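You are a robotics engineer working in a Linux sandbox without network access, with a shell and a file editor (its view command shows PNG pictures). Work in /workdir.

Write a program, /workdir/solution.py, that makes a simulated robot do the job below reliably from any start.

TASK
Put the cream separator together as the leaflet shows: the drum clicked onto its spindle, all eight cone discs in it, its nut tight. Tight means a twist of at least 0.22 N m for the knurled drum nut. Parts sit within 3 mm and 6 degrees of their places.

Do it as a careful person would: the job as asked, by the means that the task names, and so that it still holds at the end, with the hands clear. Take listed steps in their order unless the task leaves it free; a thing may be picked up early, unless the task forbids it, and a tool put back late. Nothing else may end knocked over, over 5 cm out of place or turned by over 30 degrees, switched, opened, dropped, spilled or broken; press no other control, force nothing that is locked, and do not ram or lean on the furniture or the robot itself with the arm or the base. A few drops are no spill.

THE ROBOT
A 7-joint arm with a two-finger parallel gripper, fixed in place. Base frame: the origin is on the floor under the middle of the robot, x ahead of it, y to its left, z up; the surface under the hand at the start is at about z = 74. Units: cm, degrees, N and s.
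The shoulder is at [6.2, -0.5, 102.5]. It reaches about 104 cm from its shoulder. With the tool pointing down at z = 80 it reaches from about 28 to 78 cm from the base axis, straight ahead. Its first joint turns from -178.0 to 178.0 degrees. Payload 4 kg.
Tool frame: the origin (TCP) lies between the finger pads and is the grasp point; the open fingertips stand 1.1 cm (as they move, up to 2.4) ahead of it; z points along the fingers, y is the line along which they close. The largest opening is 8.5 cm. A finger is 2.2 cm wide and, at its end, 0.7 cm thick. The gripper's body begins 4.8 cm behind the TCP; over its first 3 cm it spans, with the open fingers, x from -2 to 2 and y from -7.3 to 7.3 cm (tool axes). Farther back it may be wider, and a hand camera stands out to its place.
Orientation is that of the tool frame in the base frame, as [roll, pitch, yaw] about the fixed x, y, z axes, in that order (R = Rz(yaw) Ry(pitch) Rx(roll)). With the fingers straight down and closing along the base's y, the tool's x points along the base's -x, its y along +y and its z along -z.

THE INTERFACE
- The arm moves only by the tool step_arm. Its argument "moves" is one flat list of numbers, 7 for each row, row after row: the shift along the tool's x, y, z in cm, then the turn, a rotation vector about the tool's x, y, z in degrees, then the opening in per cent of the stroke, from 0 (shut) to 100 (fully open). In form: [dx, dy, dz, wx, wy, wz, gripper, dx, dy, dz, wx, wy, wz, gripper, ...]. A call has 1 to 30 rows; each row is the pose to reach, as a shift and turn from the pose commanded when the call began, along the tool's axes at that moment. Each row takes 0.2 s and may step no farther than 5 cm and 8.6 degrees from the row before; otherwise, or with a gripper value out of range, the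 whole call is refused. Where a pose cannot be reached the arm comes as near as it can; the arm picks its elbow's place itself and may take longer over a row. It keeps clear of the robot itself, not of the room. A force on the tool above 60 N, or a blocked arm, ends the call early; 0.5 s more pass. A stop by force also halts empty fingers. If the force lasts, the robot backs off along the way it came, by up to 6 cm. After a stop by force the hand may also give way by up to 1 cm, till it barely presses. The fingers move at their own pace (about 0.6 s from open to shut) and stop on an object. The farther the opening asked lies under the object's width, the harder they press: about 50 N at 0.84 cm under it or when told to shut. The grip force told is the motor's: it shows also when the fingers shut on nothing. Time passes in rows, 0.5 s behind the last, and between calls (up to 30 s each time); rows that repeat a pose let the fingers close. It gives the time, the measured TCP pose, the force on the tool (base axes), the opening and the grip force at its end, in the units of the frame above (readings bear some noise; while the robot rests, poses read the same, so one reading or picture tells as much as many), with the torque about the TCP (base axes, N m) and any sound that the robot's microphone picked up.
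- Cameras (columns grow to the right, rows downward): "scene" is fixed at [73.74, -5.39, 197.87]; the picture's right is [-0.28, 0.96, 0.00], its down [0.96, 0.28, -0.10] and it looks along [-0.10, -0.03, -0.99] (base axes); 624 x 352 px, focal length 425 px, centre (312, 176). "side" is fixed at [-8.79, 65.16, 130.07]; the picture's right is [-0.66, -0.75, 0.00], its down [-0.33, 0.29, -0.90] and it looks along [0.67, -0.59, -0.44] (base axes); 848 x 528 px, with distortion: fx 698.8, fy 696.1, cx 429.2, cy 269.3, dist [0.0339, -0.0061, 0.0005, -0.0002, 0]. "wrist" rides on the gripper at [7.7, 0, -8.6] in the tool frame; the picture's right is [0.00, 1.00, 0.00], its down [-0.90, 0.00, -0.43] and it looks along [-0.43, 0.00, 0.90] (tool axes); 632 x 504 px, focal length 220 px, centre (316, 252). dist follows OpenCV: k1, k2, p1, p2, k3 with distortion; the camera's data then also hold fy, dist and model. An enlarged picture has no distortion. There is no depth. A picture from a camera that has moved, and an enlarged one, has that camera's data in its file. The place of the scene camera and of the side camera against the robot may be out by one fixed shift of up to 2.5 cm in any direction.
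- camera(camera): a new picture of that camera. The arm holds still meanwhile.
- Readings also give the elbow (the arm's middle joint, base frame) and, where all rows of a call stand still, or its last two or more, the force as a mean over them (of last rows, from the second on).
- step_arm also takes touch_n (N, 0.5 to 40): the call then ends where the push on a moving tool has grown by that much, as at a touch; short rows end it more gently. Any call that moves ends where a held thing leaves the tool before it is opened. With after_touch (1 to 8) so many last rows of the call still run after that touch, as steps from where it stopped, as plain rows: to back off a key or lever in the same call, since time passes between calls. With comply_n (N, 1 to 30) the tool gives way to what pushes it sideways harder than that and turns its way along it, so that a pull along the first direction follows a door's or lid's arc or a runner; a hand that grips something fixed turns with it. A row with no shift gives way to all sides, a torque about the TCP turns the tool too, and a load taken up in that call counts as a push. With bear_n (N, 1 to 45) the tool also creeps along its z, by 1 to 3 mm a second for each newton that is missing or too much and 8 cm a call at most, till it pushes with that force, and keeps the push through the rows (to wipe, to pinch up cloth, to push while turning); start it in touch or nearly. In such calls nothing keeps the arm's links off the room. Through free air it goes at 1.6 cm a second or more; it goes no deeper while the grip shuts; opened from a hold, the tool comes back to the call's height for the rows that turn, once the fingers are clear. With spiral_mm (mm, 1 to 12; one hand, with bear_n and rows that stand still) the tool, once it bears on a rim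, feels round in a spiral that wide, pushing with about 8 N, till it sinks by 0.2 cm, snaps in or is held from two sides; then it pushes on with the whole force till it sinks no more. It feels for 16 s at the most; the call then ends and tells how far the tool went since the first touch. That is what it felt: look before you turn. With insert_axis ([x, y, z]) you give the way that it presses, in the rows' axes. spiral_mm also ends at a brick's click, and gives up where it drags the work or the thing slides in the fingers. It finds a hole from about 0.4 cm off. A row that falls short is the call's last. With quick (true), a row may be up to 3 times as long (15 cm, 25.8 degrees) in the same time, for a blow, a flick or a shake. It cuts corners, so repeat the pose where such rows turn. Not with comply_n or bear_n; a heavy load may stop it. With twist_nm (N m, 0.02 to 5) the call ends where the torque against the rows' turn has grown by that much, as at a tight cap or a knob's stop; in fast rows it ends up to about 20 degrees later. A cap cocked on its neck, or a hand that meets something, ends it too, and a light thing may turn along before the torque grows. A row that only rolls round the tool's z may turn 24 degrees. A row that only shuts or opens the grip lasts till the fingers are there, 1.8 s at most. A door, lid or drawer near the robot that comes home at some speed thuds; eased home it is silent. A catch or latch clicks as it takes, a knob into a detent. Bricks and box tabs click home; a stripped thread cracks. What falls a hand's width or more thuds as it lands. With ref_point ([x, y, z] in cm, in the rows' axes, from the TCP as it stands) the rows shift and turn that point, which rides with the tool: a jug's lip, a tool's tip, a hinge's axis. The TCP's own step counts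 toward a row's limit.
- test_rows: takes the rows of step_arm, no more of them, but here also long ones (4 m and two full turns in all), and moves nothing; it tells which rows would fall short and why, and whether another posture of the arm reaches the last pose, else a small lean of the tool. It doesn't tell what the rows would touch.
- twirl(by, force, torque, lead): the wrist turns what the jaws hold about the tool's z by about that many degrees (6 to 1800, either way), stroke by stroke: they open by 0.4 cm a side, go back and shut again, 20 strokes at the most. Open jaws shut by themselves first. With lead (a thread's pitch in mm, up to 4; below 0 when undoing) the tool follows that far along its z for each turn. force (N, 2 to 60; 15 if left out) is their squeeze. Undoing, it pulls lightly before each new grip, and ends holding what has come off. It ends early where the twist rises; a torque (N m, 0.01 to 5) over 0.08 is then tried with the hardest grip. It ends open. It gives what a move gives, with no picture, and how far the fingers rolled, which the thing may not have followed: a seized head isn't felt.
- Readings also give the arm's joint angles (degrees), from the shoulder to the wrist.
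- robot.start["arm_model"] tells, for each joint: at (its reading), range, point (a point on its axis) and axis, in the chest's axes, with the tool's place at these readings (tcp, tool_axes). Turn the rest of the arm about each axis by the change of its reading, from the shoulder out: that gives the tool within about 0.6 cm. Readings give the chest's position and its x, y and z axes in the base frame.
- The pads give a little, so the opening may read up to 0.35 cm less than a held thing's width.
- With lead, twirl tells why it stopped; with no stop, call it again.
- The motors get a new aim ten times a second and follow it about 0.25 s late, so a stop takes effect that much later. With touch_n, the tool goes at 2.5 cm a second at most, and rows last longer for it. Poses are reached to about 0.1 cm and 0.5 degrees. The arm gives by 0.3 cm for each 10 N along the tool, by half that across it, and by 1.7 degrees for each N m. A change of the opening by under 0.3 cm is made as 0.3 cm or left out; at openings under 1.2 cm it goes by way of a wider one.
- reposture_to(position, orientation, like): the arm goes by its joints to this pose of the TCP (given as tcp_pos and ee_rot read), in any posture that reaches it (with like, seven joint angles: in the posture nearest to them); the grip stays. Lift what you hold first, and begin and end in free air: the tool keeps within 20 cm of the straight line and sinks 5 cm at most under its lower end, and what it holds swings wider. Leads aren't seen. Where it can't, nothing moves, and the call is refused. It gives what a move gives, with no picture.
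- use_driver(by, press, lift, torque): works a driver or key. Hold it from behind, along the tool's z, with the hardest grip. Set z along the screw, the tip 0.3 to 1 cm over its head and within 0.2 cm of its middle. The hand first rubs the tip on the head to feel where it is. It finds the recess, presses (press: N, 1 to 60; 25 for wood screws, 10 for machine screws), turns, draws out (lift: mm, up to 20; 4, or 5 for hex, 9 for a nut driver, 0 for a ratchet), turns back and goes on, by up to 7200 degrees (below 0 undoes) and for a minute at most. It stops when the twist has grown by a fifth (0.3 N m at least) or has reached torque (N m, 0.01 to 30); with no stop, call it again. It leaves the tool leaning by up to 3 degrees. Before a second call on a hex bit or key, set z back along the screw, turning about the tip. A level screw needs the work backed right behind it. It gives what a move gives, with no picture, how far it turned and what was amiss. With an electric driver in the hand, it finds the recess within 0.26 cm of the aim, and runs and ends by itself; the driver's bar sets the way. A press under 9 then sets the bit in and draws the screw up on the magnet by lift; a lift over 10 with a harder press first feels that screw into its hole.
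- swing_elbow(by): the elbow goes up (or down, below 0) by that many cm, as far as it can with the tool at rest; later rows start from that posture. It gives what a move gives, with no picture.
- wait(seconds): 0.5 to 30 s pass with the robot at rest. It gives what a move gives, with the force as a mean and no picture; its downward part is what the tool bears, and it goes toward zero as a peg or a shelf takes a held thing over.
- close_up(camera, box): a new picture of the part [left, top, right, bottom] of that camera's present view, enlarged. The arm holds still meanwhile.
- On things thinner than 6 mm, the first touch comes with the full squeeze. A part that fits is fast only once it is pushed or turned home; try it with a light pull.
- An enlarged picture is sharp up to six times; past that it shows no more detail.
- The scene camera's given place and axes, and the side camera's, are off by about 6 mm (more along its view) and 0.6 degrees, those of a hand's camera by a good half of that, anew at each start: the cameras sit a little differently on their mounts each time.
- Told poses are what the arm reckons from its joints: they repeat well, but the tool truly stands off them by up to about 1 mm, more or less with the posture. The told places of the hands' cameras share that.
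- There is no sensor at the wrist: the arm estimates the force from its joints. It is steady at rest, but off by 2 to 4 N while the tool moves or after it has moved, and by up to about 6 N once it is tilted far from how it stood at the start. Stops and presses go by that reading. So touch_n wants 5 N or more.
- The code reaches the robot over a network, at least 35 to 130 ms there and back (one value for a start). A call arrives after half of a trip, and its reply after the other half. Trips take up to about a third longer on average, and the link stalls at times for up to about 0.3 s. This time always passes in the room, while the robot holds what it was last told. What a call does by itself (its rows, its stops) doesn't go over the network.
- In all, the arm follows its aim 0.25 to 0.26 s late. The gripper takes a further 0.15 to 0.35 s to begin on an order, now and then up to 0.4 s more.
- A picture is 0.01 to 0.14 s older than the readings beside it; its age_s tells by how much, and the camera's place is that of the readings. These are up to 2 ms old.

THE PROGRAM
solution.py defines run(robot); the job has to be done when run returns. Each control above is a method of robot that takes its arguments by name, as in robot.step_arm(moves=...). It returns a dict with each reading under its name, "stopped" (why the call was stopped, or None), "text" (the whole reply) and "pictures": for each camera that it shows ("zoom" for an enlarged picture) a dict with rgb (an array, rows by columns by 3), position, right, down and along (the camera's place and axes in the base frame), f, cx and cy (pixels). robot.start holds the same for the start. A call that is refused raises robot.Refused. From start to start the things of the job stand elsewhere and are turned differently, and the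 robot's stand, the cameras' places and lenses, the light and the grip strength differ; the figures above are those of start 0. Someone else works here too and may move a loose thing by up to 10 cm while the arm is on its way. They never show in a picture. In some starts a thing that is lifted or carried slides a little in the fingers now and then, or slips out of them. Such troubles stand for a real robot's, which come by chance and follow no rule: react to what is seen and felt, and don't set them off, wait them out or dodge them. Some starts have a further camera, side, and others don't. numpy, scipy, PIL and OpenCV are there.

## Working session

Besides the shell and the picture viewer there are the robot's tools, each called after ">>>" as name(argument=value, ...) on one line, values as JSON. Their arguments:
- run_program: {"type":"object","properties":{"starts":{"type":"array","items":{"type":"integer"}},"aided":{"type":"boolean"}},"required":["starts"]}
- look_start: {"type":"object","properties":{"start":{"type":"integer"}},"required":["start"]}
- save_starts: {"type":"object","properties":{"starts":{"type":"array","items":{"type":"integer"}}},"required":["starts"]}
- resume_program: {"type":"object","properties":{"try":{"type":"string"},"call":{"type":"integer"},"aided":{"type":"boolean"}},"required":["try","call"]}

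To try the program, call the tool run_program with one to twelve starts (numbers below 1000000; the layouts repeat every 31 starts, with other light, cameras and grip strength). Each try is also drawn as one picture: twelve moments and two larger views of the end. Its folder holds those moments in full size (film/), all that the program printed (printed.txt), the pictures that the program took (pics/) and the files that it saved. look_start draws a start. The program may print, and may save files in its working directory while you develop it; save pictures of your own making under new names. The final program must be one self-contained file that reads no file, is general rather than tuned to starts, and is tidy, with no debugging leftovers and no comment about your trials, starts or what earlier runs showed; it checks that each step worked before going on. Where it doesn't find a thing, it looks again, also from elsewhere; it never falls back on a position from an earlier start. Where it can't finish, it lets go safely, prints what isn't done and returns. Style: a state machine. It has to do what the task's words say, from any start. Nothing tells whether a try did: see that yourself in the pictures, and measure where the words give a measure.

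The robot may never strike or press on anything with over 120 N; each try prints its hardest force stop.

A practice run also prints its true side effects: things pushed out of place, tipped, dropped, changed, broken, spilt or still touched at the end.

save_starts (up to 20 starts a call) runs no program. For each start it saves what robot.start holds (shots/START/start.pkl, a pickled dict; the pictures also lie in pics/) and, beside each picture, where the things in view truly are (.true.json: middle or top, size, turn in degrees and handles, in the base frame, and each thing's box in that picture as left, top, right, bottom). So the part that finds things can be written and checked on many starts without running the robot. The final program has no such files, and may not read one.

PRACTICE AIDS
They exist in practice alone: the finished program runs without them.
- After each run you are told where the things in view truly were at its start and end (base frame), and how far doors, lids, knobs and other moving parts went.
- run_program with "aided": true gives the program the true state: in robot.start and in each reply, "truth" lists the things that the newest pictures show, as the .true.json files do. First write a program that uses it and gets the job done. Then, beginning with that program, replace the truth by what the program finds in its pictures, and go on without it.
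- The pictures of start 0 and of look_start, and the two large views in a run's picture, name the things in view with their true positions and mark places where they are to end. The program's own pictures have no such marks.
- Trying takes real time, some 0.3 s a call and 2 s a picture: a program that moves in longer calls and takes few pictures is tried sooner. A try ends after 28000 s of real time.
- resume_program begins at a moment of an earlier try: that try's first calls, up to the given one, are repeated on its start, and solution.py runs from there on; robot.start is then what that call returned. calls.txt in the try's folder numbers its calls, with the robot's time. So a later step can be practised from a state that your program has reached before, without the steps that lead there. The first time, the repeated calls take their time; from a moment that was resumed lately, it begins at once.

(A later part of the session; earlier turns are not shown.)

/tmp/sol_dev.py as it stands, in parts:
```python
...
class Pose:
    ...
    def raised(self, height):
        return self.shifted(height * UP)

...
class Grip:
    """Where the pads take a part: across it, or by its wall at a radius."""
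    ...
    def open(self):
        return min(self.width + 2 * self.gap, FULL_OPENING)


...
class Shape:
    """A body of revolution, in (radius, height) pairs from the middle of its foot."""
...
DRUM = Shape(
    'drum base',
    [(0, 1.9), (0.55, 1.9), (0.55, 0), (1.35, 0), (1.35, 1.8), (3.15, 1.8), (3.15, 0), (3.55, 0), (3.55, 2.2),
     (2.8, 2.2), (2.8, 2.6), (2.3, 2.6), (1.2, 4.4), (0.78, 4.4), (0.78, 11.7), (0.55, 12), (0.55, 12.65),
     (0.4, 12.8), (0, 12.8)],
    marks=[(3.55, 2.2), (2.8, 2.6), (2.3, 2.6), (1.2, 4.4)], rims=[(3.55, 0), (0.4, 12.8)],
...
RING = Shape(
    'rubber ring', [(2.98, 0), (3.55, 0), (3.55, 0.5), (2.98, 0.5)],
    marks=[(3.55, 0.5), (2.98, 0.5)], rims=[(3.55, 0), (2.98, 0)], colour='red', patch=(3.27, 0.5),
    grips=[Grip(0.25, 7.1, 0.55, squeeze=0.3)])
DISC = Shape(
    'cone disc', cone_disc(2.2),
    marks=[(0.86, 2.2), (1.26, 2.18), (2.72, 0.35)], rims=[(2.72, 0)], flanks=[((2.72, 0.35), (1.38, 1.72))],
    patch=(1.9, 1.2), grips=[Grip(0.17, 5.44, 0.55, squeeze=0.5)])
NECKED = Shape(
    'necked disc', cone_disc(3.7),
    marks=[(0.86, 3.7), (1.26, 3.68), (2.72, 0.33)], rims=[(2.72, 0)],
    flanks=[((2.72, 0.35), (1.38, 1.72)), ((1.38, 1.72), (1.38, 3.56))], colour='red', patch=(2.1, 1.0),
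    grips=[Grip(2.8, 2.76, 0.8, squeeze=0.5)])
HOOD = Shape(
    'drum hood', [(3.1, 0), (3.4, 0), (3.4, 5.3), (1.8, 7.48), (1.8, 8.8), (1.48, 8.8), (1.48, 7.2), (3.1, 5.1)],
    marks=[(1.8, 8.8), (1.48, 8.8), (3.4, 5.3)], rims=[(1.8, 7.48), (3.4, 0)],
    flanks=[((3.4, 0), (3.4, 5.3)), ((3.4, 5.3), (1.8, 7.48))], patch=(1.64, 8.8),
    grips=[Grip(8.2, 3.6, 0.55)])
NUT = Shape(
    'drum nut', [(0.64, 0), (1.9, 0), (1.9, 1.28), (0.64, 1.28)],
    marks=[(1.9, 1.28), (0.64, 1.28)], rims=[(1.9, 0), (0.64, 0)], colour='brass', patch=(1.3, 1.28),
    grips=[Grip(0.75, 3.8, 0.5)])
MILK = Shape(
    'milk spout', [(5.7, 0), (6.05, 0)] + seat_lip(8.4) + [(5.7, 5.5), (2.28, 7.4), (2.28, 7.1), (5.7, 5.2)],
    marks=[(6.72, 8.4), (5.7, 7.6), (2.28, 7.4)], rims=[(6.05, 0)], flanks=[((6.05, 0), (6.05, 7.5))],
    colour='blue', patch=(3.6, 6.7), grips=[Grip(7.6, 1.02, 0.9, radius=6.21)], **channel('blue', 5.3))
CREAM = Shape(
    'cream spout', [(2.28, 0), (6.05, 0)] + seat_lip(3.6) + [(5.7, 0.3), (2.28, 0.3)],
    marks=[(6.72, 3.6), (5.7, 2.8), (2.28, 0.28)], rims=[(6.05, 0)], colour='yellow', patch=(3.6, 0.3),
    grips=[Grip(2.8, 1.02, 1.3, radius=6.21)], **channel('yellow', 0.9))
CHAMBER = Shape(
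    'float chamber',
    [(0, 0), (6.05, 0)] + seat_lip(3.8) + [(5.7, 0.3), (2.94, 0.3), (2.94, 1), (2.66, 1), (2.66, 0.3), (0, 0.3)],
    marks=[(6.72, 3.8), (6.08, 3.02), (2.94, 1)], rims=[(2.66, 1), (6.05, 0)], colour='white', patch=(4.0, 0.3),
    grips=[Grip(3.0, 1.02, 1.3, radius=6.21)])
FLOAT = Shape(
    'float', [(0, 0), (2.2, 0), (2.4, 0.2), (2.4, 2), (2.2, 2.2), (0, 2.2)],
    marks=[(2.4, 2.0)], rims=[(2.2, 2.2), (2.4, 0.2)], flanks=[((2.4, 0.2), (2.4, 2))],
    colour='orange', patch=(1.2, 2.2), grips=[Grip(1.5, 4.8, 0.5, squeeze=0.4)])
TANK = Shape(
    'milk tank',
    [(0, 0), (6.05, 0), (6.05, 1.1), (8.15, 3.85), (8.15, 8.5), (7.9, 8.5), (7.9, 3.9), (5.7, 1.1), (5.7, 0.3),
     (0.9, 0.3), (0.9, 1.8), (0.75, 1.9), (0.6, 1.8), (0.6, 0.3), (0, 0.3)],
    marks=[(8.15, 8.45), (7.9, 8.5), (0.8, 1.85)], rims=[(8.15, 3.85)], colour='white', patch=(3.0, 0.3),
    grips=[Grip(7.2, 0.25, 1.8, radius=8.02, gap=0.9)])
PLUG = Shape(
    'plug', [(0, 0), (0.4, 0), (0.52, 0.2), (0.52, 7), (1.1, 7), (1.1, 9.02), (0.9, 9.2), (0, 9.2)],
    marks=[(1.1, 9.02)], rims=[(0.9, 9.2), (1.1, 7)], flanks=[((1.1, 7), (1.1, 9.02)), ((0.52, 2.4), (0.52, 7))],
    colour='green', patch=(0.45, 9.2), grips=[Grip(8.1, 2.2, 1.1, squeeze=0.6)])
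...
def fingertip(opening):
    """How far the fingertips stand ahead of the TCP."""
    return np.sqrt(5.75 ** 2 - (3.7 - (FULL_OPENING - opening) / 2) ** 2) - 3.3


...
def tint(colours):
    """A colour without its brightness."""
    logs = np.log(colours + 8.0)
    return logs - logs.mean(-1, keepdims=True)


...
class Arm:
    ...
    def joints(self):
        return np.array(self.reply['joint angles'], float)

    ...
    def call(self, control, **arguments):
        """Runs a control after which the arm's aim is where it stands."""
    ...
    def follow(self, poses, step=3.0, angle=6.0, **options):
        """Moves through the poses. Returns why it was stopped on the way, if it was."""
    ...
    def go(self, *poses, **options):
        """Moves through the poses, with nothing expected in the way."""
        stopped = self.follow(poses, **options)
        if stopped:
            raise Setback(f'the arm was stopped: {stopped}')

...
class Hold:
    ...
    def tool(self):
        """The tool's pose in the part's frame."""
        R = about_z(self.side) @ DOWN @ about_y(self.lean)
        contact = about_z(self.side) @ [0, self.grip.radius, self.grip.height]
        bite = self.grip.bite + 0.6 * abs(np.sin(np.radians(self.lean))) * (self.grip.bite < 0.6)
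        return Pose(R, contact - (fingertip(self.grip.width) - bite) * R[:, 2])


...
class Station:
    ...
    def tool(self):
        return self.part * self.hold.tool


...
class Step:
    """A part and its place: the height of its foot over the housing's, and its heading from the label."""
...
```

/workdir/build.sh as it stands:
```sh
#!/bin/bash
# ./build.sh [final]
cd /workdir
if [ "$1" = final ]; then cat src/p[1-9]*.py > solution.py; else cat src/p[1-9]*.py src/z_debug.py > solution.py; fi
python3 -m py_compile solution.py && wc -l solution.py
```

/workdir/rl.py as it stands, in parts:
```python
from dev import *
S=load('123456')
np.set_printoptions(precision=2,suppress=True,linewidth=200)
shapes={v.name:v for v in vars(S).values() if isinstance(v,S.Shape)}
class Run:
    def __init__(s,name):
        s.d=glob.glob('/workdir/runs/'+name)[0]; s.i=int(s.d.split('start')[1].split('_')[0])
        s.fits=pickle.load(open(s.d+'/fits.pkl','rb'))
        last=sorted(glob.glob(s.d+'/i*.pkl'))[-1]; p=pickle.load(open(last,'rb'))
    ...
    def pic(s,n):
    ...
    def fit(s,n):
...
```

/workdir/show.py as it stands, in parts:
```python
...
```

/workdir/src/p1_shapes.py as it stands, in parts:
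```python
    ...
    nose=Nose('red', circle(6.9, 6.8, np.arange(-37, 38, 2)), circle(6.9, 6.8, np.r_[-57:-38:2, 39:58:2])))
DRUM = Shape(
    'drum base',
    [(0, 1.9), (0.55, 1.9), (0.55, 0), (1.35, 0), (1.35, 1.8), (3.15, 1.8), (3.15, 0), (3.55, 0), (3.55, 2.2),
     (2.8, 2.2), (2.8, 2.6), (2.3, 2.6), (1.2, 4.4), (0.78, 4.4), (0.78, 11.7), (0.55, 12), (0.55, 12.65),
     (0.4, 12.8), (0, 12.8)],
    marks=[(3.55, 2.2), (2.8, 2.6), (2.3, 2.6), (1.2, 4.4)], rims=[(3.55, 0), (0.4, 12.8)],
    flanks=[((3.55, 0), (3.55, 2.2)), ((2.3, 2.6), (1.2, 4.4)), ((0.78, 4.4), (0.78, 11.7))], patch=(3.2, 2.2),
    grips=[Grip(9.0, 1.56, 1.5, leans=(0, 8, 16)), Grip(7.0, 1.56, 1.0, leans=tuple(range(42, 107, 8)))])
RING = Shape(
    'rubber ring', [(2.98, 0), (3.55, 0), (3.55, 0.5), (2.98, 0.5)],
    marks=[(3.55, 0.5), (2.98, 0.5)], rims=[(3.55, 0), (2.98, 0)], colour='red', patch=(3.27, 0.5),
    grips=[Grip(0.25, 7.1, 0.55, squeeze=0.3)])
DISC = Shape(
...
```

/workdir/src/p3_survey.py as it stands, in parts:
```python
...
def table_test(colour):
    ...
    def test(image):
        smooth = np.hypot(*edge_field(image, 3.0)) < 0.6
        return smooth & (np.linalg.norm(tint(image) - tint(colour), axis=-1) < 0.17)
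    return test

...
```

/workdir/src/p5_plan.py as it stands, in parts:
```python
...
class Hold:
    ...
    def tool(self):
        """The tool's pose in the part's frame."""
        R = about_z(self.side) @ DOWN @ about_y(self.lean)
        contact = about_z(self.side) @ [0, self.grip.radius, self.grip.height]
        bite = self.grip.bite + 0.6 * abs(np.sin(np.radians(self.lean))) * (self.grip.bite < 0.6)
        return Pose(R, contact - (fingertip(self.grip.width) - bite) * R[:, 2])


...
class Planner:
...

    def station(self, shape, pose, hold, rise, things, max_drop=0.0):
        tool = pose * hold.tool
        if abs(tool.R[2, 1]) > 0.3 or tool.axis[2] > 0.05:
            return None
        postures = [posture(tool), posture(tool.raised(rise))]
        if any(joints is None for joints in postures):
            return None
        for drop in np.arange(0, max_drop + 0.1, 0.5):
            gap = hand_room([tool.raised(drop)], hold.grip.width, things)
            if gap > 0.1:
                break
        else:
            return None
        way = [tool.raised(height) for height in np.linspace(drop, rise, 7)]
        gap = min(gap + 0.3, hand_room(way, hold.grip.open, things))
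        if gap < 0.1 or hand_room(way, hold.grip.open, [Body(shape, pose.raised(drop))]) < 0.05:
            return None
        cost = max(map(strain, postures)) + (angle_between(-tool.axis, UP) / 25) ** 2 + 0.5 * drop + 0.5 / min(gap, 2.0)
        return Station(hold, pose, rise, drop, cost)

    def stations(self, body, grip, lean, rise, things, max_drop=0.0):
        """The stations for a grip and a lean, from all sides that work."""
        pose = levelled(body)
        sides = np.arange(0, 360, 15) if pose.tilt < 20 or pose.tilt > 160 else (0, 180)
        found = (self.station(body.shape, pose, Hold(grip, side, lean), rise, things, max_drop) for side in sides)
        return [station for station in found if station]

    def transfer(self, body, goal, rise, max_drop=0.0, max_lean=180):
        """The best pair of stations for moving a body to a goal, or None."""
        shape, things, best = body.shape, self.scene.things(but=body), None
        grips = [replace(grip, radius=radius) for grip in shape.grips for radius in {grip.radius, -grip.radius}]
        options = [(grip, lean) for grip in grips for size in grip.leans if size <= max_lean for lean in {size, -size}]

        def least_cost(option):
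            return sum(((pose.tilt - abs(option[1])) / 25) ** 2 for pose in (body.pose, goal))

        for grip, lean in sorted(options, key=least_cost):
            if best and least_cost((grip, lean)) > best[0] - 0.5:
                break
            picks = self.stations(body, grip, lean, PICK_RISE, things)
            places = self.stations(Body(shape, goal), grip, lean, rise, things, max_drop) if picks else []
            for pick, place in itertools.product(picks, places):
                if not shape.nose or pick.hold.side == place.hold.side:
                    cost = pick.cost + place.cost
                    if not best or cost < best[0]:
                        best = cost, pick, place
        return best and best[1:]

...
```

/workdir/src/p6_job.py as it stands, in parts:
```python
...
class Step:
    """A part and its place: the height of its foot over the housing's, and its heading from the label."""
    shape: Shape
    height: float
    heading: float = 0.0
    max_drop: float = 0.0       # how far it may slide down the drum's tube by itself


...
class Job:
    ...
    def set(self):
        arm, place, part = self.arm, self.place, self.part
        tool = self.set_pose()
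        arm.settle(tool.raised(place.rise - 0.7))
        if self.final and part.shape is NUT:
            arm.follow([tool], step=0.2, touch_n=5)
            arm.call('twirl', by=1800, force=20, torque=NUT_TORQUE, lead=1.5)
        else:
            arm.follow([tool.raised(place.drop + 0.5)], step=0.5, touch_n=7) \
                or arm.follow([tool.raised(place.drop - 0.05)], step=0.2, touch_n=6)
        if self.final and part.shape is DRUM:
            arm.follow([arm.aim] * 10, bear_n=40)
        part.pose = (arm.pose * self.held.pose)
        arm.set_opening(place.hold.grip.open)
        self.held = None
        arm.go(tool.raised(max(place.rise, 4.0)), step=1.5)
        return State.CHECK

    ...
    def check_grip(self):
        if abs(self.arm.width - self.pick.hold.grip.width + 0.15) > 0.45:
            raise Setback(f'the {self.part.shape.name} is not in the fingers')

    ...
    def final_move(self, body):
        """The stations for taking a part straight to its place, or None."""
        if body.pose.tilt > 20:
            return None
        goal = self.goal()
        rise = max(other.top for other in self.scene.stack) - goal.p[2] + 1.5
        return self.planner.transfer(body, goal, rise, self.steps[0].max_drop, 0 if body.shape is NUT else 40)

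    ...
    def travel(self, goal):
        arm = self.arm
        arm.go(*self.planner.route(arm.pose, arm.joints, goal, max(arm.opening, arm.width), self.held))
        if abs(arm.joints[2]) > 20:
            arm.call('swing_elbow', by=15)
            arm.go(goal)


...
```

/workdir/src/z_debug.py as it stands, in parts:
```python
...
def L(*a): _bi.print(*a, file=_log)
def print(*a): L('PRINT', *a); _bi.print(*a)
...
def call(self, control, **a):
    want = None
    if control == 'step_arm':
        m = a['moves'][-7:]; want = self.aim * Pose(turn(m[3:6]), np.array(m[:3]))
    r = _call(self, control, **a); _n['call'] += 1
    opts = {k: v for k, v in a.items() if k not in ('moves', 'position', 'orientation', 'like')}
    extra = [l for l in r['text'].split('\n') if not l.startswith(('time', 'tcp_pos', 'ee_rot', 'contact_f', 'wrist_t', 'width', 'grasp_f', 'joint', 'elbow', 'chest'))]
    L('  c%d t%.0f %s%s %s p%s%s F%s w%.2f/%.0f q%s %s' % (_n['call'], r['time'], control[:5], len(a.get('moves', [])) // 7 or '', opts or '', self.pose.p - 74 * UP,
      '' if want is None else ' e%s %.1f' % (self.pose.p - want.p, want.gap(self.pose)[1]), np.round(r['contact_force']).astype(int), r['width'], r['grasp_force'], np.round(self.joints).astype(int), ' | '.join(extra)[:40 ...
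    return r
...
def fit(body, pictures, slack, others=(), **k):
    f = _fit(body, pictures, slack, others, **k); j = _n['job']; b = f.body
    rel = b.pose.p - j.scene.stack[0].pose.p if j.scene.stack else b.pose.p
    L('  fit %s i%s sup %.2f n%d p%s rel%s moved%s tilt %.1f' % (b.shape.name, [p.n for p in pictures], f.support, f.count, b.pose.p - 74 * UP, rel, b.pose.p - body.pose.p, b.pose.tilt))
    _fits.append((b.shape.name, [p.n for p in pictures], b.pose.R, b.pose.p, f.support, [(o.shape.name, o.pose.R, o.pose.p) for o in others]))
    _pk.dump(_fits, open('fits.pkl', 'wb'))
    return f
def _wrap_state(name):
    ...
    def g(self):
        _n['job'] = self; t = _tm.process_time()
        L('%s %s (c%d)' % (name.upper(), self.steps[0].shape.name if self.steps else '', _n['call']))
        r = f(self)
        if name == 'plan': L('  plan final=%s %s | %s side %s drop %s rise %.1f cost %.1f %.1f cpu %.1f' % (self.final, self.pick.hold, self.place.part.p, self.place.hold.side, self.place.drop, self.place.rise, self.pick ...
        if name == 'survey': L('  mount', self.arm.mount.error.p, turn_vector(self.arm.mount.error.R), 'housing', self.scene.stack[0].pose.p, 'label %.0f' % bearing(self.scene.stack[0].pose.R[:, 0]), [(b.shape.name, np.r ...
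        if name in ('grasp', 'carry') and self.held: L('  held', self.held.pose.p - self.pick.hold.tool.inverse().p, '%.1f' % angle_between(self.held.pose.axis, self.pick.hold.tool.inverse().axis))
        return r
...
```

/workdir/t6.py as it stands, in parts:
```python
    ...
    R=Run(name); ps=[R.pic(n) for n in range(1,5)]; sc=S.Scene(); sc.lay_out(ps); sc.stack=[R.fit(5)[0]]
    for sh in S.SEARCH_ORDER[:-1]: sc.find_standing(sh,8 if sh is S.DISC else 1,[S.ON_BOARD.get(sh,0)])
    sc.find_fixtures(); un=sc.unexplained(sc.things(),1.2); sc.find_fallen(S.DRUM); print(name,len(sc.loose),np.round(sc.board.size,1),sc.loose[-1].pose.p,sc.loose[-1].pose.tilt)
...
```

View /workdir/v/a.png

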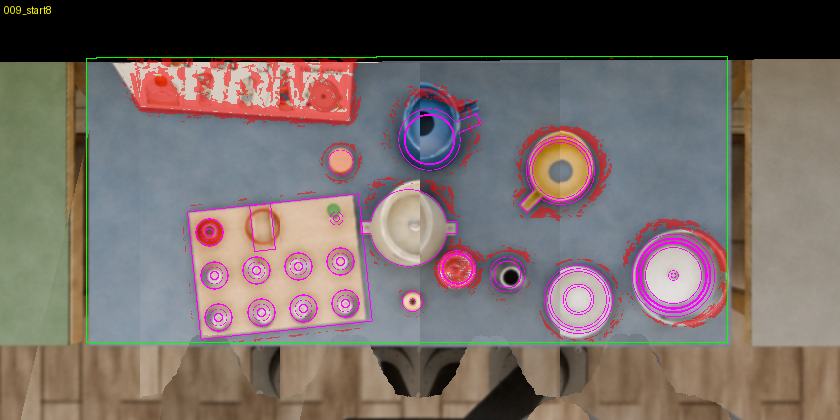

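View /workdir/v/b.png

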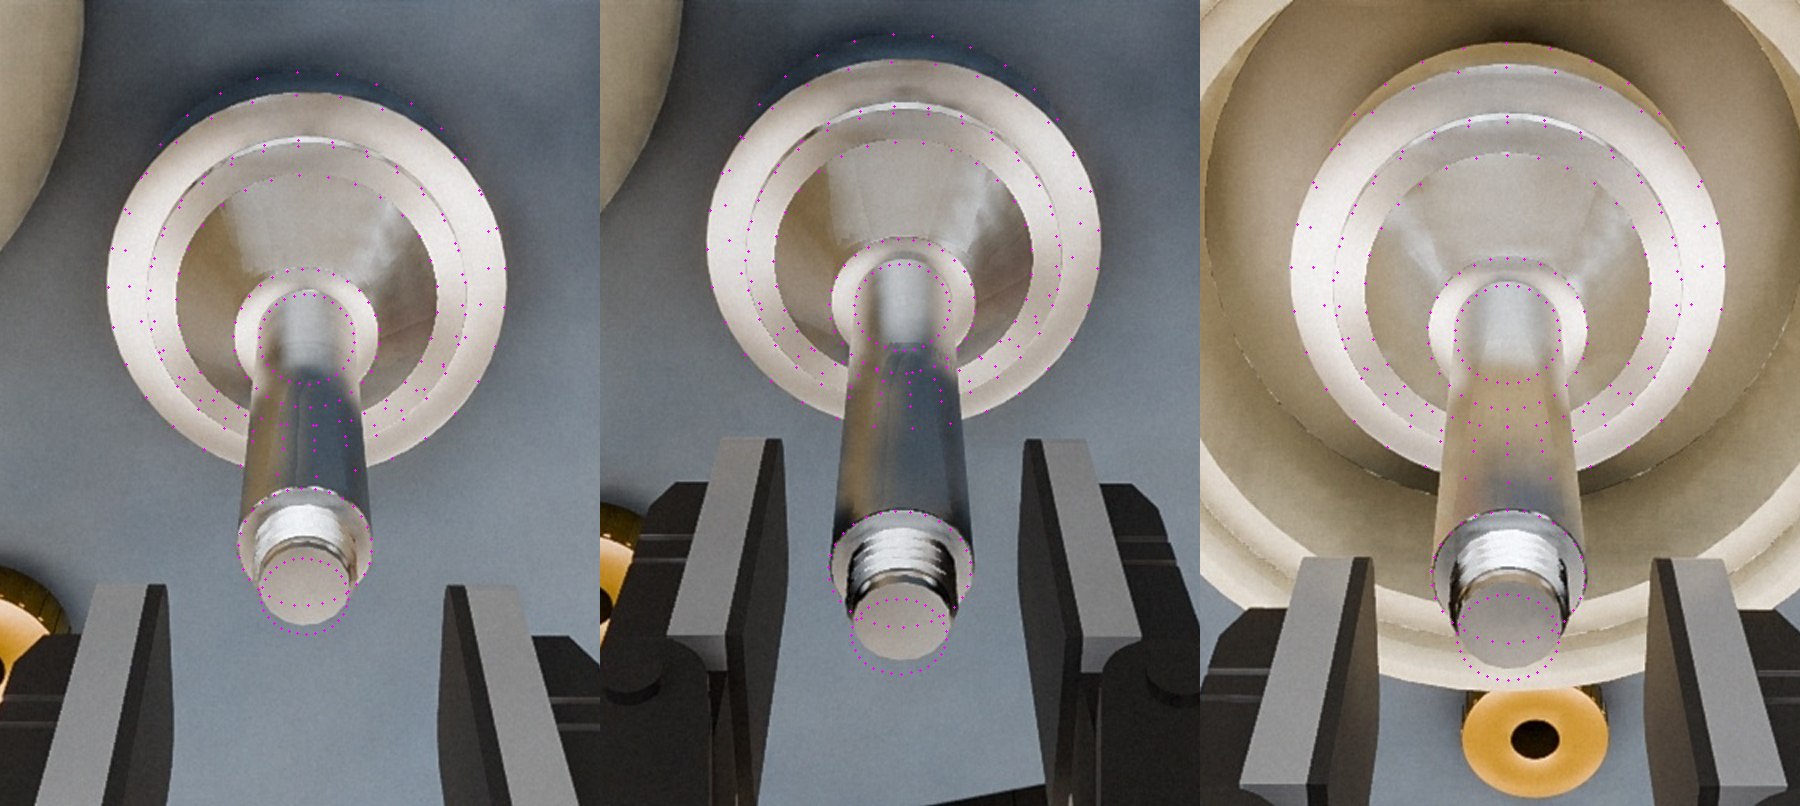

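```bash
cd /workdir && cat > ed.py <<'E'
def sub(path,*pairs):
    path='/workdir/src/'+path; import glob; path=glob.glob(path+'*')[0]
    s=open(path).read()
    for a,b in zip(pairs[::2],pairs[1::2]):
        if s.count(a)!=1: print('!! MATCHES',s.count(a),repr(a[:70])); continue
        s=s.replace(a,b)
    open(path,'w').write(s)
def between(path,a,b,new):
    path='/workdir/src/'+path; import glob; path=glob.glob(path+'*')[0]
    s=open(path).read(); i=s.index(a); j=s.index(b,i+1) if b else len(s); open(path,'w').write(s[:i]+new+s[j:])
E
python3 - <<'E'
from ed import *
between('p1',"DRUM = Shape(","RING = Shape(","""DRUM = Shape(
    'drum base',
    [(0, 1.9), (0.55, 1.9), (0.55, 0), (1.35, 0), (1.35, 1.8), (3.15, 1.8), (3.15, 0), (3.55, 0), (3.55, 2.4),
     (2.8, 2.4), (2.8, 2.85), (2.3, 2.85), (1.2, 4.6), (0.78, 4.6), (0.78, 11.7), (0.58, 11.7), (0.58, 12.48),
     (0.48, 12.6), (0, 12.6)],
    marks=[(3.55, 2.4), (2.8, 2.85), (2.3, 2.85), (1.2, 4.6)], rims=[(3.55, 0), (0.78, 11.7), (0.48, 12.6)],
    flanks=[((3.55, 0), (3.55, 2.4)), ((2.3, 2.85), (1.2, 4.6)), ((0.78, 4.6), (0.78, 11.7))], patch=(3.2, 2.4),
    grips=[Grip(8.5, 1.56, 1.5, leans=(0, 8, 16)), Grip(7.2, 1.56, 1.0, leans=tuple(range(42, 107, 8)))])
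""")
sub('p1',"Grip(0.25, 7.1, 0.55, squeeze=0.3)","Grip(0.25, 7.1, 0.5, squeeze=1.0)")
sub('p3',"""        return smooth & (np.linalg.norm(tint(image) - tint(colour), axis=-1) < 0.17)
""","""        brighter = np.maximum(0, np.log((image.sum(-1) + 1) / colour.sum()) - 0.2)
        return smooth & (np.linalg.norm(tint(image) - tint(colour), axis=-1) + 0.5 * brighter < 0.17)
""")
sub('p5',"""        bite = self.grip.bite + 0.6 * abs(np.sin(np.radians(self.lean))) * (self.grip.bite < 0.6)
        return Pose(R, contact - (fingertip(self.grip.width) - bite) * R[:, 2])""","""        return Pose(R, contact - (fingertip(self.grip.width) - self.grip.bite) * R[:, 2])""",
"def station(self, shape, pose, hold, rise, things, max_drop=0.0):","def station(self, shape, pose, hold, rise, things, drops):",
"for drop in np.arange(0, max_drop + 0.1, 0.5):","for drop in np.arange(drops[0], drops[1] + 0.1, 0.4):",
"def stations(self, body, grip, lean, rise, things, max_drop=0.0):","def stations(self, body, grip, lean, rise, things, drops=(0, 0)):",
"rise, things, max_drop) for side","rise, things, drops) for side",
"def transfer(self, body, goal, rise, max_drop=0.0, max_lean=180):","def transfer(self, body, goal, rise, drops=(0, 0), max_lean=180):",
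"rise, things, max_drop) if picks","rise, things, drops) if picks")
between('p6',"    max_drop: float","SEARCH_ORDER","""    drops: tuple = (0.0, 0.0)   # how far it may slide down the drum's tube by itself, at least and at most


DISC_PITCH = 0.6
STEPS = [
    Step(DRUM, 6.3), Step(RING, 8.7, drops=(0.7, 1.5)),
    *(Step(DISC, 9.15 + k * DISC_PITCH, drops=(0.2, 4.6)) for k in range(8)),
    Step(NECKED, 9.15 + 8 * DISC_PITCH, drops=(0.0, 0.8)), Step(HOOD, 9.2), Step(NUT, 18.0),
    Step(MILK, 9.5, heading=-60), Step(CREAM, 17.1, heading=60), Step(CHAMBER, 19.9), Step(FLOAT, 20.2),
    Step(TANK, 22.9), Step(PLUG, 23.2)]
""")
sub('p6',"self.steps[0].max_drop","self.steps[0].drops",
"""        if abs(arm.joints[2]) > 20:
            arm.call('swing_elbow', by=15)
            arm.go(goal)
""","",
"""            arm.follow([arm.aim] * 10, bear_n=40)
""","""            for _ in range(6):
                arm.follow([arm.aim] * 5, bear_n=45)
                if 'snap' in arm.reply['text']:
                    break
""",
"""        if abs(self.arm.width - self.pick.hold.grip.width + 0.15) > 0.45:""","""        if abs(self.arm.width - self.pick.hold.grip.width + 0.15) > 0.45 and self.part.shape is not RING:""",
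"""        arm.go(tool.raised(max(place.rise, 4.0)), step=1.5)""","""        arm.go(arm.aim.raised(max(tool.p[2] + place.rise - arm.aim.p[2], 4.0)), step=1.5)""")
sub('z_',"""    opts = {k""","""    if 'snap' in r['text']: L(list(r))
    opts = {k""","""    L('  fit %s i%s""","""    if len(pictures) != 4: L('  fit %s i%s""","(self.final, self.pick.hold, self","(self.final, 'side %d lean %d r%.0f' % (self.pick.hold.side, self.pick.hold.lean, self.pick.hold.grip.radius), self")
E
./build.sh; python3 t5.py 0 | head -8; python3 t6.py 009_start8
```

```text
1460 solution.py
START 0 [58.3 -3.1 74. ]
  drum base      stop  lean -106 side   0/  0 drop 0.0 cost 0.5 0.7  0.4s [ 57.7 -27.6  78.1]
  drum base      stop  lean   82 side 180/135 drop 0.0 cost 2.9 12.1  0.2s [ 60. -22.  74.]
  drum base      final lean    0 side 165/180 drop 0.0 cost 0.3 0.3  0.1s 
  rubber ring    final lean   32 side 210/180 drop 0.7 cost 2.6 3.2  0.8s 
  cone disc      final lean   24 side 195/180 drop 1.0 cost 1.8 2.4  1.6s 
  cone disc      final lean  -24 side 180/240 drop 0.6 cost 1.6 2.2  1.5s 
  cone disc      final lean   -8 side 210/180 drop 1.4 cost 0.6 2.6  1.1s 
009_start8 19 [25.4 34.2  0.8] [50.12 -7.62 73.93] 0.26788171309165226
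```

>>> run_program(starts=[8])

```text
start 8: the program ran to its end; ended at 689 s after 376 calls; force stops 0; side effects: none; picture: runs/010_start8/film.png
truly, at the start (base frame, cm): rubber ring middle [58.5, 31.5, 76.0], turned -84.0 degrees; cone disc middle [40.5, 40.2, 77.1], turned -84.0 degrees; cone disc middle [41.4, 31.7, 77.1], turned -84.0 degrees; cone disc middle [42.3, 23.3, 77.1], turned -84.0 degrees; cone disc middle [43.2, 14.8, 77.1], turned -84.0 degrees; cone disc middle [48.9, 41.1, 77.1], turned -84.0 degrees; cone disc middle [49.8, 32.6, 77.1], turned -84.0 degrees; cone disc middle [50.7, 24.2, 77.1], turned -84.0 degrees; cone disc middle [51.7, 15.7, 77.1], turned -84.0 degrees; necked disc middle [57.4, 42.0, 77.8], turned -84.0 degrees; drum hood middle [49.2, -17.7, 78.4], turned -105.0 degrees; milk spout middle [77.0, -3.8, 78.2], turned 23.0 degrees; cream spout middle [68.6, -26.9, 75.8], turned -134.0 degrees; float chamber middle [44.1, -31.8, 75.9], turned -80.0 degrees; float middle [71.5, 15.8, 75.1], turned 8.0 degrees; milk tank middle [49.1, -50.8, 78.2], turned -91.0 degrees
truly, at the end (base frame, cm): rubber ring middle [58.4, 31.5, 76.0], turned -84.0 degrees; cone disc middle [58.4, 2.2, 88.4], turned -130.0 degrees; cone disc middle [58.4, 2.2, 87.2], turned -131.0 degrees; cone disc middle [58.4, 2.2, 86.0], turned -104.0 degrees; cone disc middle [58.4, 2.2, 84.8], turned -99.0 degrees; cone disc middle [58.4, 2.2, 87.8], turned -131.0 degrees; cone disc middle [58.4, 2.2, 86.6], turned -111.0 degrees; cone disc middle [58.4, 2.2, 85.4], turned -108.0 degrees; cone disc middle [58.4, 2.2, 84.1], turned -59.0 degrees; necked disc middle [58.4, 2.2, 89.7], turned -130.0 degrees; drum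 hood middle [58.4, 2.2, 87.0], turned -90.0 degrees; milk spout middle [58.2, 4.1, 87.7], turned -171.0 degrees; cream spout middle [57.5, 0.4, 92.9], turned -32.0 degrees; float chamber middle [58.5, 2.0, 95.8], turned -33.0 degrees; float middle [58.5, 2.0, 95.3], turned -8.0 degrees; milk tank middle [58.5, 2.0, 101.1], turned -43.0 degrees
grasp: the fingers met something beside the plug
not done: plug
```

```bash
cd /workdir && cat > lg.sh <<'E'
#!/bin/bash
# lg.sh RUN FROM TO : the log between two patterns, shortened
sed -n "/$2/,/$3/p" runs/$1/log.txt | sed -E 's/mean force: \[[^]]*\]( \| )?//; s/ q\[[^]]*\]//; s/the force on the tool changed by as much as was asked.*as the tool got/TOUCH/; s/ +/ /g; s/\[ /[/g; s/ \]/]/g' | cut -c1-${W:-230}
E
chmod +x lg.sh; ./lg.sh 010_start8 "^SET drum base" "^CHOOSE cone" | head -50; grep -A1 "^CHECK" runs/010_start8/log.txt | grep fit | sed -E 's/ p\[[^]]*\]//; s/ +/ /g'; grep held runs/010_start8/log.txt | tr '\n' ';' | sed -E 's/ +/ /g; s/held//g'
```

```text
SET drum base (c33)
 c34 t76 step_1 p[58.1 2.15 20.62] e[-0.08 0. -0.02] 0.3 F[-1 2 -1] w1.60/44 
 c35 t77 step_1 p[58.28 2.17 20.67] e[0.06 0.02 0.02] 0.3 F[-3 2 -1] w1.60/44 
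 c36 t78 step_1 p[58.13 2.16 20.65] e[-0.03 0.02 0.01] 0.2 F[0 1 -1] w1.60/44 
 c37 t80 step_9 {'touch_n': 7} p[58.12 2.14 16.24] e[-0.06 -0.01 -0.08] 0.3 F[-1 2 -1] w1.60/44 
 c38 t81 step_3 {'touch_n': 6} p[58.22 2.15 15.99] e[0.04 0. 0.22] 0.3 F[-1 1 3] w1.60/44 
['stopped', 'text', 'time', 'tcp_pos', 'ee_rot', 'contact_force', 'mean force', 'wrist_torque', 'width', 'grasp_force', 'joint angles', 'elbow', "joints allow a turn about the tool's z of", 'chest position', 'chest axes', 'heard',
 c39 t83 step_5 {'bear_n': 45} p[58.53 2.17 14.89] e[0.34 0.02 -0.95] 1.2 F[-4 0 26] w1.60/47 heard: snap
 c40 t85 step_2 p[58.5 2.16 14.71] e[-0.03 -0.01 -0.18] 0.2 F[-2 1 1] w2.80/0 
 c41 t86 step_5 p[58.29 2.14 19.53] e[-0.23 -0.03 -1.81] 0.9 F[-2 1 -1] w2.80/0 
CHECK drum base (c41)
 fit drum base i[14] sup 0.99 n342 p[58.4 2.16 6.41] rel[0.07 0.02 6.34] moved[-0.03 0.02 0.04] tilt 0.1
CHOOSE rubber ring (c42)
PLAN rubber ring (c42)
 plan final=True side 210 lean 32 r0 | [58.33 2.14 82.77] side 180 drop 0.7 rise 11.7 cost 2.4 3.2 cpu 0.7
APPROACH rubber ring (c42)
 c43 t92 step_18 p[57.84 31.33 9.04] e[-0.05 0.02 0.05] 0.1 F[0 1 2] w8.32/0 
 fit rubber ring i[15] sup 1.00 n228 p[58.44 31.43 1.88] rel[0.1 29.29 1.8] moved[0.04 0.03 0.08] tilt 0.0
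 c45 t93 step_2 p[57.87 31.18 5.53] e[-0.06 0.04 -0.04] 0.1 F[-2 1 3] w8.32/0 
 fit rubber ring i[15, 16] sup 1.00 n456 p[58.43 31.42 1.89] rel[0.09 29.28 1.82] moved[-0.01 -0.01 0.01] tilt 0.2
GRASP rubber ring (c46)
 c47 t94 step_1 p[57.89 31.14 5.36] e[-0.03 0.01 0.08] 0.1 F[-1 1 2] w8.32/0 
 c48 t96 step_6 {'touch_n': 9} p[57.92 31.13 3.09] e[0. 0. 0.01] 0.1 F[0 0 2] w8.32/0 
 c49 t97 step_1 p[57.92 31.13 3.12] e[0. 0. 0.04] 0.1 F[0 0 2] w8.32/0 
 c50 t98 step_2 p[57.94 31.1 3.07] e[0.02 -0.03 -0.02] 0.1 F[0 0 2] w6.16/1 
 c51 t100 step_5 p[57.9 31.11 8.98] e[-0.02 -0.02 -0.1] 0.1 F[0 0 0] w6.13/0 
 fit rubber ring i[17] sup 0.47 n179 p[58.24 31.23 7.64] rel[-0.09 29.09 7.57] moved[-0.15 -0.19 -0.16] tilt 0.2
 held [-0.22 0.06 0.06] 0.2
CARRY rubber ring (c52)
 c53 t106 step_20 p[57.86 2.11 21.86] e[-0.04 -0.09 0.03] 0.2 F[-2 1 2] w6.13/0 
 fit rubber ring i[18] sup 0.70 n179 p[58.41 2.05 20.5] rel[0.08 -0.09 20.42] moved[0.12 -0. -0.01] tilt 0.2
 held [-0.02 0.07 0.16] 0.6
SET rubber ring (c54)
 c55 t107 step_1 p[57.61 2.18 21.13] e[-0.08 -0.02 0.01] 0.3 F[0 1 1] w6.13/0 
 c56 t108 step_1 p[57.73 2.2 21.01] e[-0.01 -0.02 -0.1] 0.2 F[-2 -1 2] w6.13/0 
 c57 t109 step_1 p[57.73 2.22 21.1] e[0.02 0. -0.06] 0.3 F[-1 1 0] w6.13/0 
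 c58 t113 step_20 {'touch_n': 7} p[57.68 2.22 11.32] e[-0.01 0.02 0.] 0.3 F[-1 0 1] w6.13/0 
 c59 t114 step_3 {'touch_n': 6} p[57.67 2.18 10.75] e[-0.02 -0.02 -0.02] 0.2 F[-2 2 2] w6.13/0 
 c60 t116 step_2 p[57.67 2.19 10.75] e[-0.02 -0.01 -0.01] 0.2 F[-2 2 2] w8.32/0 
 c61 t118 step_8 p[57.63 2.22 21.86] e[-0.05 0.02 0.04] 0.2 F[-1 0 0] w8.32/0 
CHECK rubber ring (c61)
 fit rubber ring i[19] sup 0.84 n154 p[58.31 2.14 8.42] rel[-0.02 -0. 8.35] moved[-0.02 -0. -0.35] tilt 0.2
CHOOSE cone disc (c62)
 fit drum base i[14] sup 0.99 n342 rel[0.07 0.02 6.34] moved[-0.03 0.02 0.04] tilt 0.1
 fit rubber ring i[19] sup 0.84 n154 rel[-0.02 -0. 8.35] moved[-0.02 -0. -0.35] tilt 0.2
 fit cone disc i[24] sup 0.94 n129 rel[-0.01 0.2 9.17] moved[-0.01 -0. 0.02] tilt 0.8
 fit cone disc i[29] sup 0.99 n126 rel[-0.04 -0.01 9.6 ] moved[-0.14 -0.01 -0.15] tilt 0.3
 fit cone disc i[34] sup 0.99 n119 rel[-0.04 0.01 10.14] moved[-0.04 0.01 -0.21] tilt 0.3
 fit cone disc i[39] sup 0.98 n125 rel[ 0.08 -0.02 10.99] moved[-0.02 -0.02 0.04] tilt 1.2
 fit cone disc i[44] sup 0.94 n128 rel[ 0.1 0.03 11.6 ] moved[-0.1 0.03 0.05] tilt 1.8
 fit cone disc i[49] sup 0.97 n125 rel[ 0.04 -0. 12.16] moved[-0.06 -0. 0.01] tilt 1.3
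 fit cone disc i[54] sup 1.00 n130 rel[-0.06 0.01 12.74] moved[-0.06 0.01 -0.01] tilt 1.1
 fit cone disc i[59] sup 0.98 n126 rel[ 0.01 0. 13.33] moved[-0.09 0. -0.02] tilt 1.1
 fit necked disc i[64] sup 0.99 n149 rel[-0.13 0.07 13.83] moved[-0.13 0.07 -0.12] tilt 0.5
 fit drum hood i[69] sup 0.93 n239 rel[0.07 0.04 8.73] moved[-0.03 0.04 -0.47] tilt 0.7
 fit drum nut i[74] sup 0.99 n88 rel[ 0.05 0. 18.16] moved[-0.05 0. 0.16] tilt 0.2
 fit milk spout i[79] sup 0.98 n232 rel[-0.05 0.01 9.47] moved[-0.05 0.01 -0.03] tilt 0.5
 fit cream spout i[84] sup 0.97 n173 rel[-0.09 -0.03 17.09] moved[-0.09 -0.03 -0.01] tilt 0.1
 fit float chamber i[89] sup 0.98 n279 rel[-0.06 0.04 19.88] moved[-0.06 0.04 -0.02] tilt 0.2
 fit float i[94] sup 0.99 n156 rel[-0.12 -0.01 20.27] moved[ 0.08 -0.01 0.07] tilt 0.4
 fit milk tank i[99] sup 0.72 n166 rel[-0.19 -0.05 22.93] moved[ 0.01 -0.05 0.03] tilt 0.3
  [ 0.17 -0. 0.01] 0.1;  [ 0.17 -0. 0.01] 0.1;  [-0.22 0.06 0.06] 0.2;  [-0.02 0.07 0.16] 0.6;  [0.09 0. 0.06] 0.3;  [ 0.09 -0.01 0.04] 0.7;  [0.09 0.01 0.01] 0.2;  [0.1 0.01 0.01] 0.1;  [0.08 0. 0.06] 0.2;  [0.07 0. 0.1 ] 2.1;  [ 0.19 0.01 -0.1 ] 0.4;  [ 0.2 0. -0.11] 0.4;  [0.11 0.01 0.04] 0.4;  [0.13 0.01 0.01] 0.5;  [0.14 0. 0. ] 0.7;  [ 0.15 0.01 -0. ] 0.7;  [0.11 0.01 0.01] 0.5;  [0.11 0.01 0.01] 0.4;  [ 0.1 0. -0. ] 0.1;  [ 0.1 0.01 -0. ] 0.0;  [0.11 0. 0.08] 0.5;  [0.12 0. 0.06] 0.3;  [ 0.07 -0.05 0.07] 0.5;  [ 0.08 -0.06 0.06] 0.5;  [0.12 0.01 0.02] 0.1;  [ 0.14 0.01 -0.01] 0.3;  [ 0.09 -0.11 0.25] 1.3;  [ 0.06 -0.44 0.28] 2.7;  [-0.1 0.17 0.19] 2.1;  [-0.07 0.19 0.23] 2.5;  [0.02 0.19 0.26] 2.2;  [0.02 0.2 0.3 ] 2.2;  [ 0.22 0.01 -0.02] 0.3;  [ 0.22 0. -0.03] 0.4;  [-0.01 -0.02 -0.01] 1.1;  [-0. -0.01 0.03] 1.2;
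```

```bash
cd /workdir && ./lg.sh 010_start8 "^SET drum hood" "^CHOOSE cream" | grep -v "^ fit"; ./lg.sh 010_start8 "^PLAN plug" "^FINISH"; python3 show.py 010_start8 15:19 62:64 67:69 
```

```text
SET drum hood (c242)
 c243 t406 step_1 p[58.22 2.15 29.76] e[0.01 -0.01 -0.03] 0.1 F[0 2 0] w3.64/47 
 c244 t411 step_20 {'touch_n': 7} p[58.23 2.13 19.7] e[0.02 -0.03 -0.09] 0.1 F[-1 1 0] w3.64/46 
 c245 t412 step_3 {'touch_n': 6} p[58.21 2.16 19.19] e[-0. 0. -0.05] 0.2 F[0 1 1] w3.64/46 
 c246 t413 step_2 p[58.22 2.17 19.2] e[0.01 0.01 -0.03] 0.1 F[0 1 2] w4.84/0 
 c247 t416 step_8 p[58.19 2.18 30.54] e[-0.02 0.02 0.05] 0.1 F[-1 0 -1] w4.84/0 
CHECK drum hood (c247)
CHOOSE drum nut (c248)
PLAN drum nut (c248)
 plan final=True side 150 lean 0 r0 | [58.33 2.14 92.07] side 180 drop 0.0 rise 2.4 cost 1.3 0.7 cpu 0.1
APPROACH drum nut (c248)
 c249 t420 step_19 p[43.63 1.62 8.57] e[0.03 0.02 0.03] 0.2 F[0 2 0] w4.84/0 
 c251 t422 step_2 p[43.59 1.48 5.04] e[-0.02 0.02 -0.01] 0.2 F[0 2 2] w4.84/0 
GRASP drum nut (c252)
 c253 t423 step_1 p[43.63 1.47 4.84] e[0.01 0.02 0.03] 0.1 F[-1 2 2] w4.84/0 
 c254 t424 step_6 {'touch_n': 9} p[43.62 1.48 2.61] e[0. 0.03 -0.] 0.2 F[-2 1 1] w4.84/0 
 c255 t425 step_1 p[43.62 1.48 2.6] e[0. 0.03 -0.01] 0.2 F[-2 1 2] w4.84/0 
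 c256 t427 step_2 p[43.64 1.48 2.61] e[0.02 0.02 0.] 0.5 F[0 0 3] w3.84/44 
 c257 t428 step_6 p[43.62 1.44 8.61] e[0. -0.01 -0.] 0.4 F[-2 2 -3] w3.84/45 
 held [0.12 0.01 0.02] 0.1
CARRY drum nut (c258)
 c259 t432 step_16 p[58.2 2.2 23.07] e[-0.02 0.06 0.04] 0.2 F[-1 2 -1] w3.84/44 
 held [0.14 0.01 -0.01] 0.3
SET drum nut (c260)
 c261 t433 step_1 p[58.17 2.16 22.21] e[-0.03 0.02 -0.09] 0.3 F[0 2 0] w3.84/44 
 c262 t434 step_1 p[58.25 2.21 22.31] e[0.03 0.08 -0.04] 0.2 F[1 2 0] w3.84/44 
 c263 t435 step_1 p[58.15 2.11 22.39] e[-0.04 0.01 0.06] 0.0 F[-1 0 0] w3.84/44 
 c264 t438 step_9 {'touch_n': 5} p[58.21 2.13 21.26] e[0.01 -0.01 0.66] 0.1 F[-1 1 2] w3.75/41 stopped in row 8: TOUCH
 c265 t503 twirl {'by': 1800, 'force': 20, 'torque': 0.35, 'lead': 1.5} p[58.44 2.14 20.83] F[0 2 1] w5.68/0 fingers rolled: 910.0 | strokes: 6
 c266 t504 step_2 p[58.44 2.14 20.83] e[0. 0. 0.] 0.0 F[0 2 1] w4.96/0 
 c267 t506 step_3 p[58.41 2.12 24.82] e[-0.03 -0.02 -0.01] 0.1 F[-2 1 -1] w4.96/0 
CHECK drum nut (c267)
CHOOSE milk spout (c268)
PLAN milk spout (c268)
 plan final=True side 300 lean 0 r-6 | [58.33 2.14 83.57] side 300 drop 0.0 rise 11.3 cost 0.3 0.9 cpu 0.6
APPROACH milk spout (c268)
 c269 t513 step_30 p[62.48 2.35 24.12] e[-0.03 0.02 -0.03] 0.3 F[-2 1 1] w2.27/0 
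 c270 t520 step_30 p[68.02 2.35 24.13] e[0.08 -0.02 -0.02] 0.4 F[-3 1 0] w2.27/0 
 c271 t525 step_22 p[71.26 1.82 15.15] e[-0.05 -0. 0.] 0.3 F[0 0 0] w2.27/0 
 c273 t526 step_2 p[71.25 1.7 11.65] e[0. -0.02 -0.04] 0.3 F[-1 0 2] w2.27/0 
GRASP milk spout (c274)
 c275 t527 step_1 p[71.24 1.81 11.48] e[-0.02 0.07 -0.] 0.4 F[-1 -1 0] w2.27/0 
 c276 t529 step_6 {'touch_n': 9} p[71.24 1.77 9.29] e[-0.02 0.03 0.01] 0.2 F[-1 0 2] w2.27/0 
 c277 t530 step_1 p[71.24 1.75 9.31] e[-0.02 0.01 0.03] 0.2 F[-1 1 2] w2.27/0 
 c278 t532 step_2 p[71.26 1.75 9.34] e[0.01 0.01 0.05] 0.6 F[-1 1 1] w1.12/49 
 c279 t533 step_5 p[71.25 1.76 15.27] e[-0.01 0.02 -0.01] 0.2 F[-1 1 -2] w1.12/48 
 held [0.09 -0.11 0.25] 1.3
CARRY milk spout (c280)
 c281 t540 step_30 p[68.53 -0.09 30.31] e[-0.01 -0.05 0.04] 0.3 F[0 1 1] w1.12/48 
 c282 t547 step_30 p[63.93 -1.89 30.3] e[0.02 -0.04 0.03] 0.3 F[1 1 -1] w1.12/49 
 c283 t549 step_9 p[62.76 -2.2 30.2] e[0.06 -0. -0.01] 0.2 F[0 0 -1] w1.12/48 
 held [0.06 -0.44 0.28] 2.7
SET milk spout (c284)
 c285 t550 step_2 p[62.07 -2.77 29.19] e[-0.03 0.01 -0.11] 0.1 F[1 2 1] w1.12/49 
 c286 t551 step_1 p[62.08 -2.77 29.33] e[-0.03 0.02 -0.03] 0.3 F[0 0 -1] w1.12/49 
 c287 t556 step_21 {'touch_n': 7} p[62.11 -2.82 19.23] e[0.01 -0.04 0.01] 0.4 F[2 0 2] w1.12/48 
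 c288 t557 step_3 {'touch_n': 6} p[62.11 -2.81 18.79] e[0.01 -0.03 0.12] 0.4 F[-2 -1 4] w1.12/49 
 c289 t559 step_2 p[62.1 -2.81 18.68] e[-0. -0.02 -0.03] 0.4 F[-1 2 2] w2.21/0 
 c290 t561 step_8 p[62.09 -2.8 30.03] e[-0.01 -0. 0.03] 0.3 F[-1 2 1] w2.21/0 
CHECK milk spout (c290)
CHOOSE cream spout (c291)
PLAN plug (c369)
 plan final=True side 165 lean 8 r0 | [58.33 2.14 97.27] side 180 drop 0.0 rise 9.7 cost 0.5 0.5 cpu 0.3
APPROACH plug (c369)
 c370 t684 step_22 p[60.2 16.84 16.14] e[-0.02 -0.01 -0.07] 0.3 F[0 0 1] w3.39/0 
 fit plug i[100] sup 0.97 n86 p[60.25 16.66 0.75] rel[1.92 14.51 0.68] moved[0.05 -0.04 -0.05] tilt 0.1
 c372 t685 step_2 p[60.22 17.16 13.43] e[0.14 0.43 0.77] 0.7 F[-2 5 12] w3.36/0 
 fit plug i[100, 101] sup 0.96 n175 p[60.28 16.65 0.76] rel[1.94 14.51 0.69] moved[0.02 -0.01 0.01] tilt 0.2
GRASP plug (c373)
 c374 t686 step_1 p[60.21 17.08 13.31] e[0.13 0.36 0.94] 0.6 F[-2 10 25] w3.36/0 
 c375 t687 step_8 {'touch_n': 9} p[60.27 17.09 13.24] e[0.19 0.37 3.07] 1.5 F[-3 2 0] w3.39/0 stopped in row 3: TOUCH
PRINT grasp: the fingers met something beside the plug
FINISH plug (c375)
```

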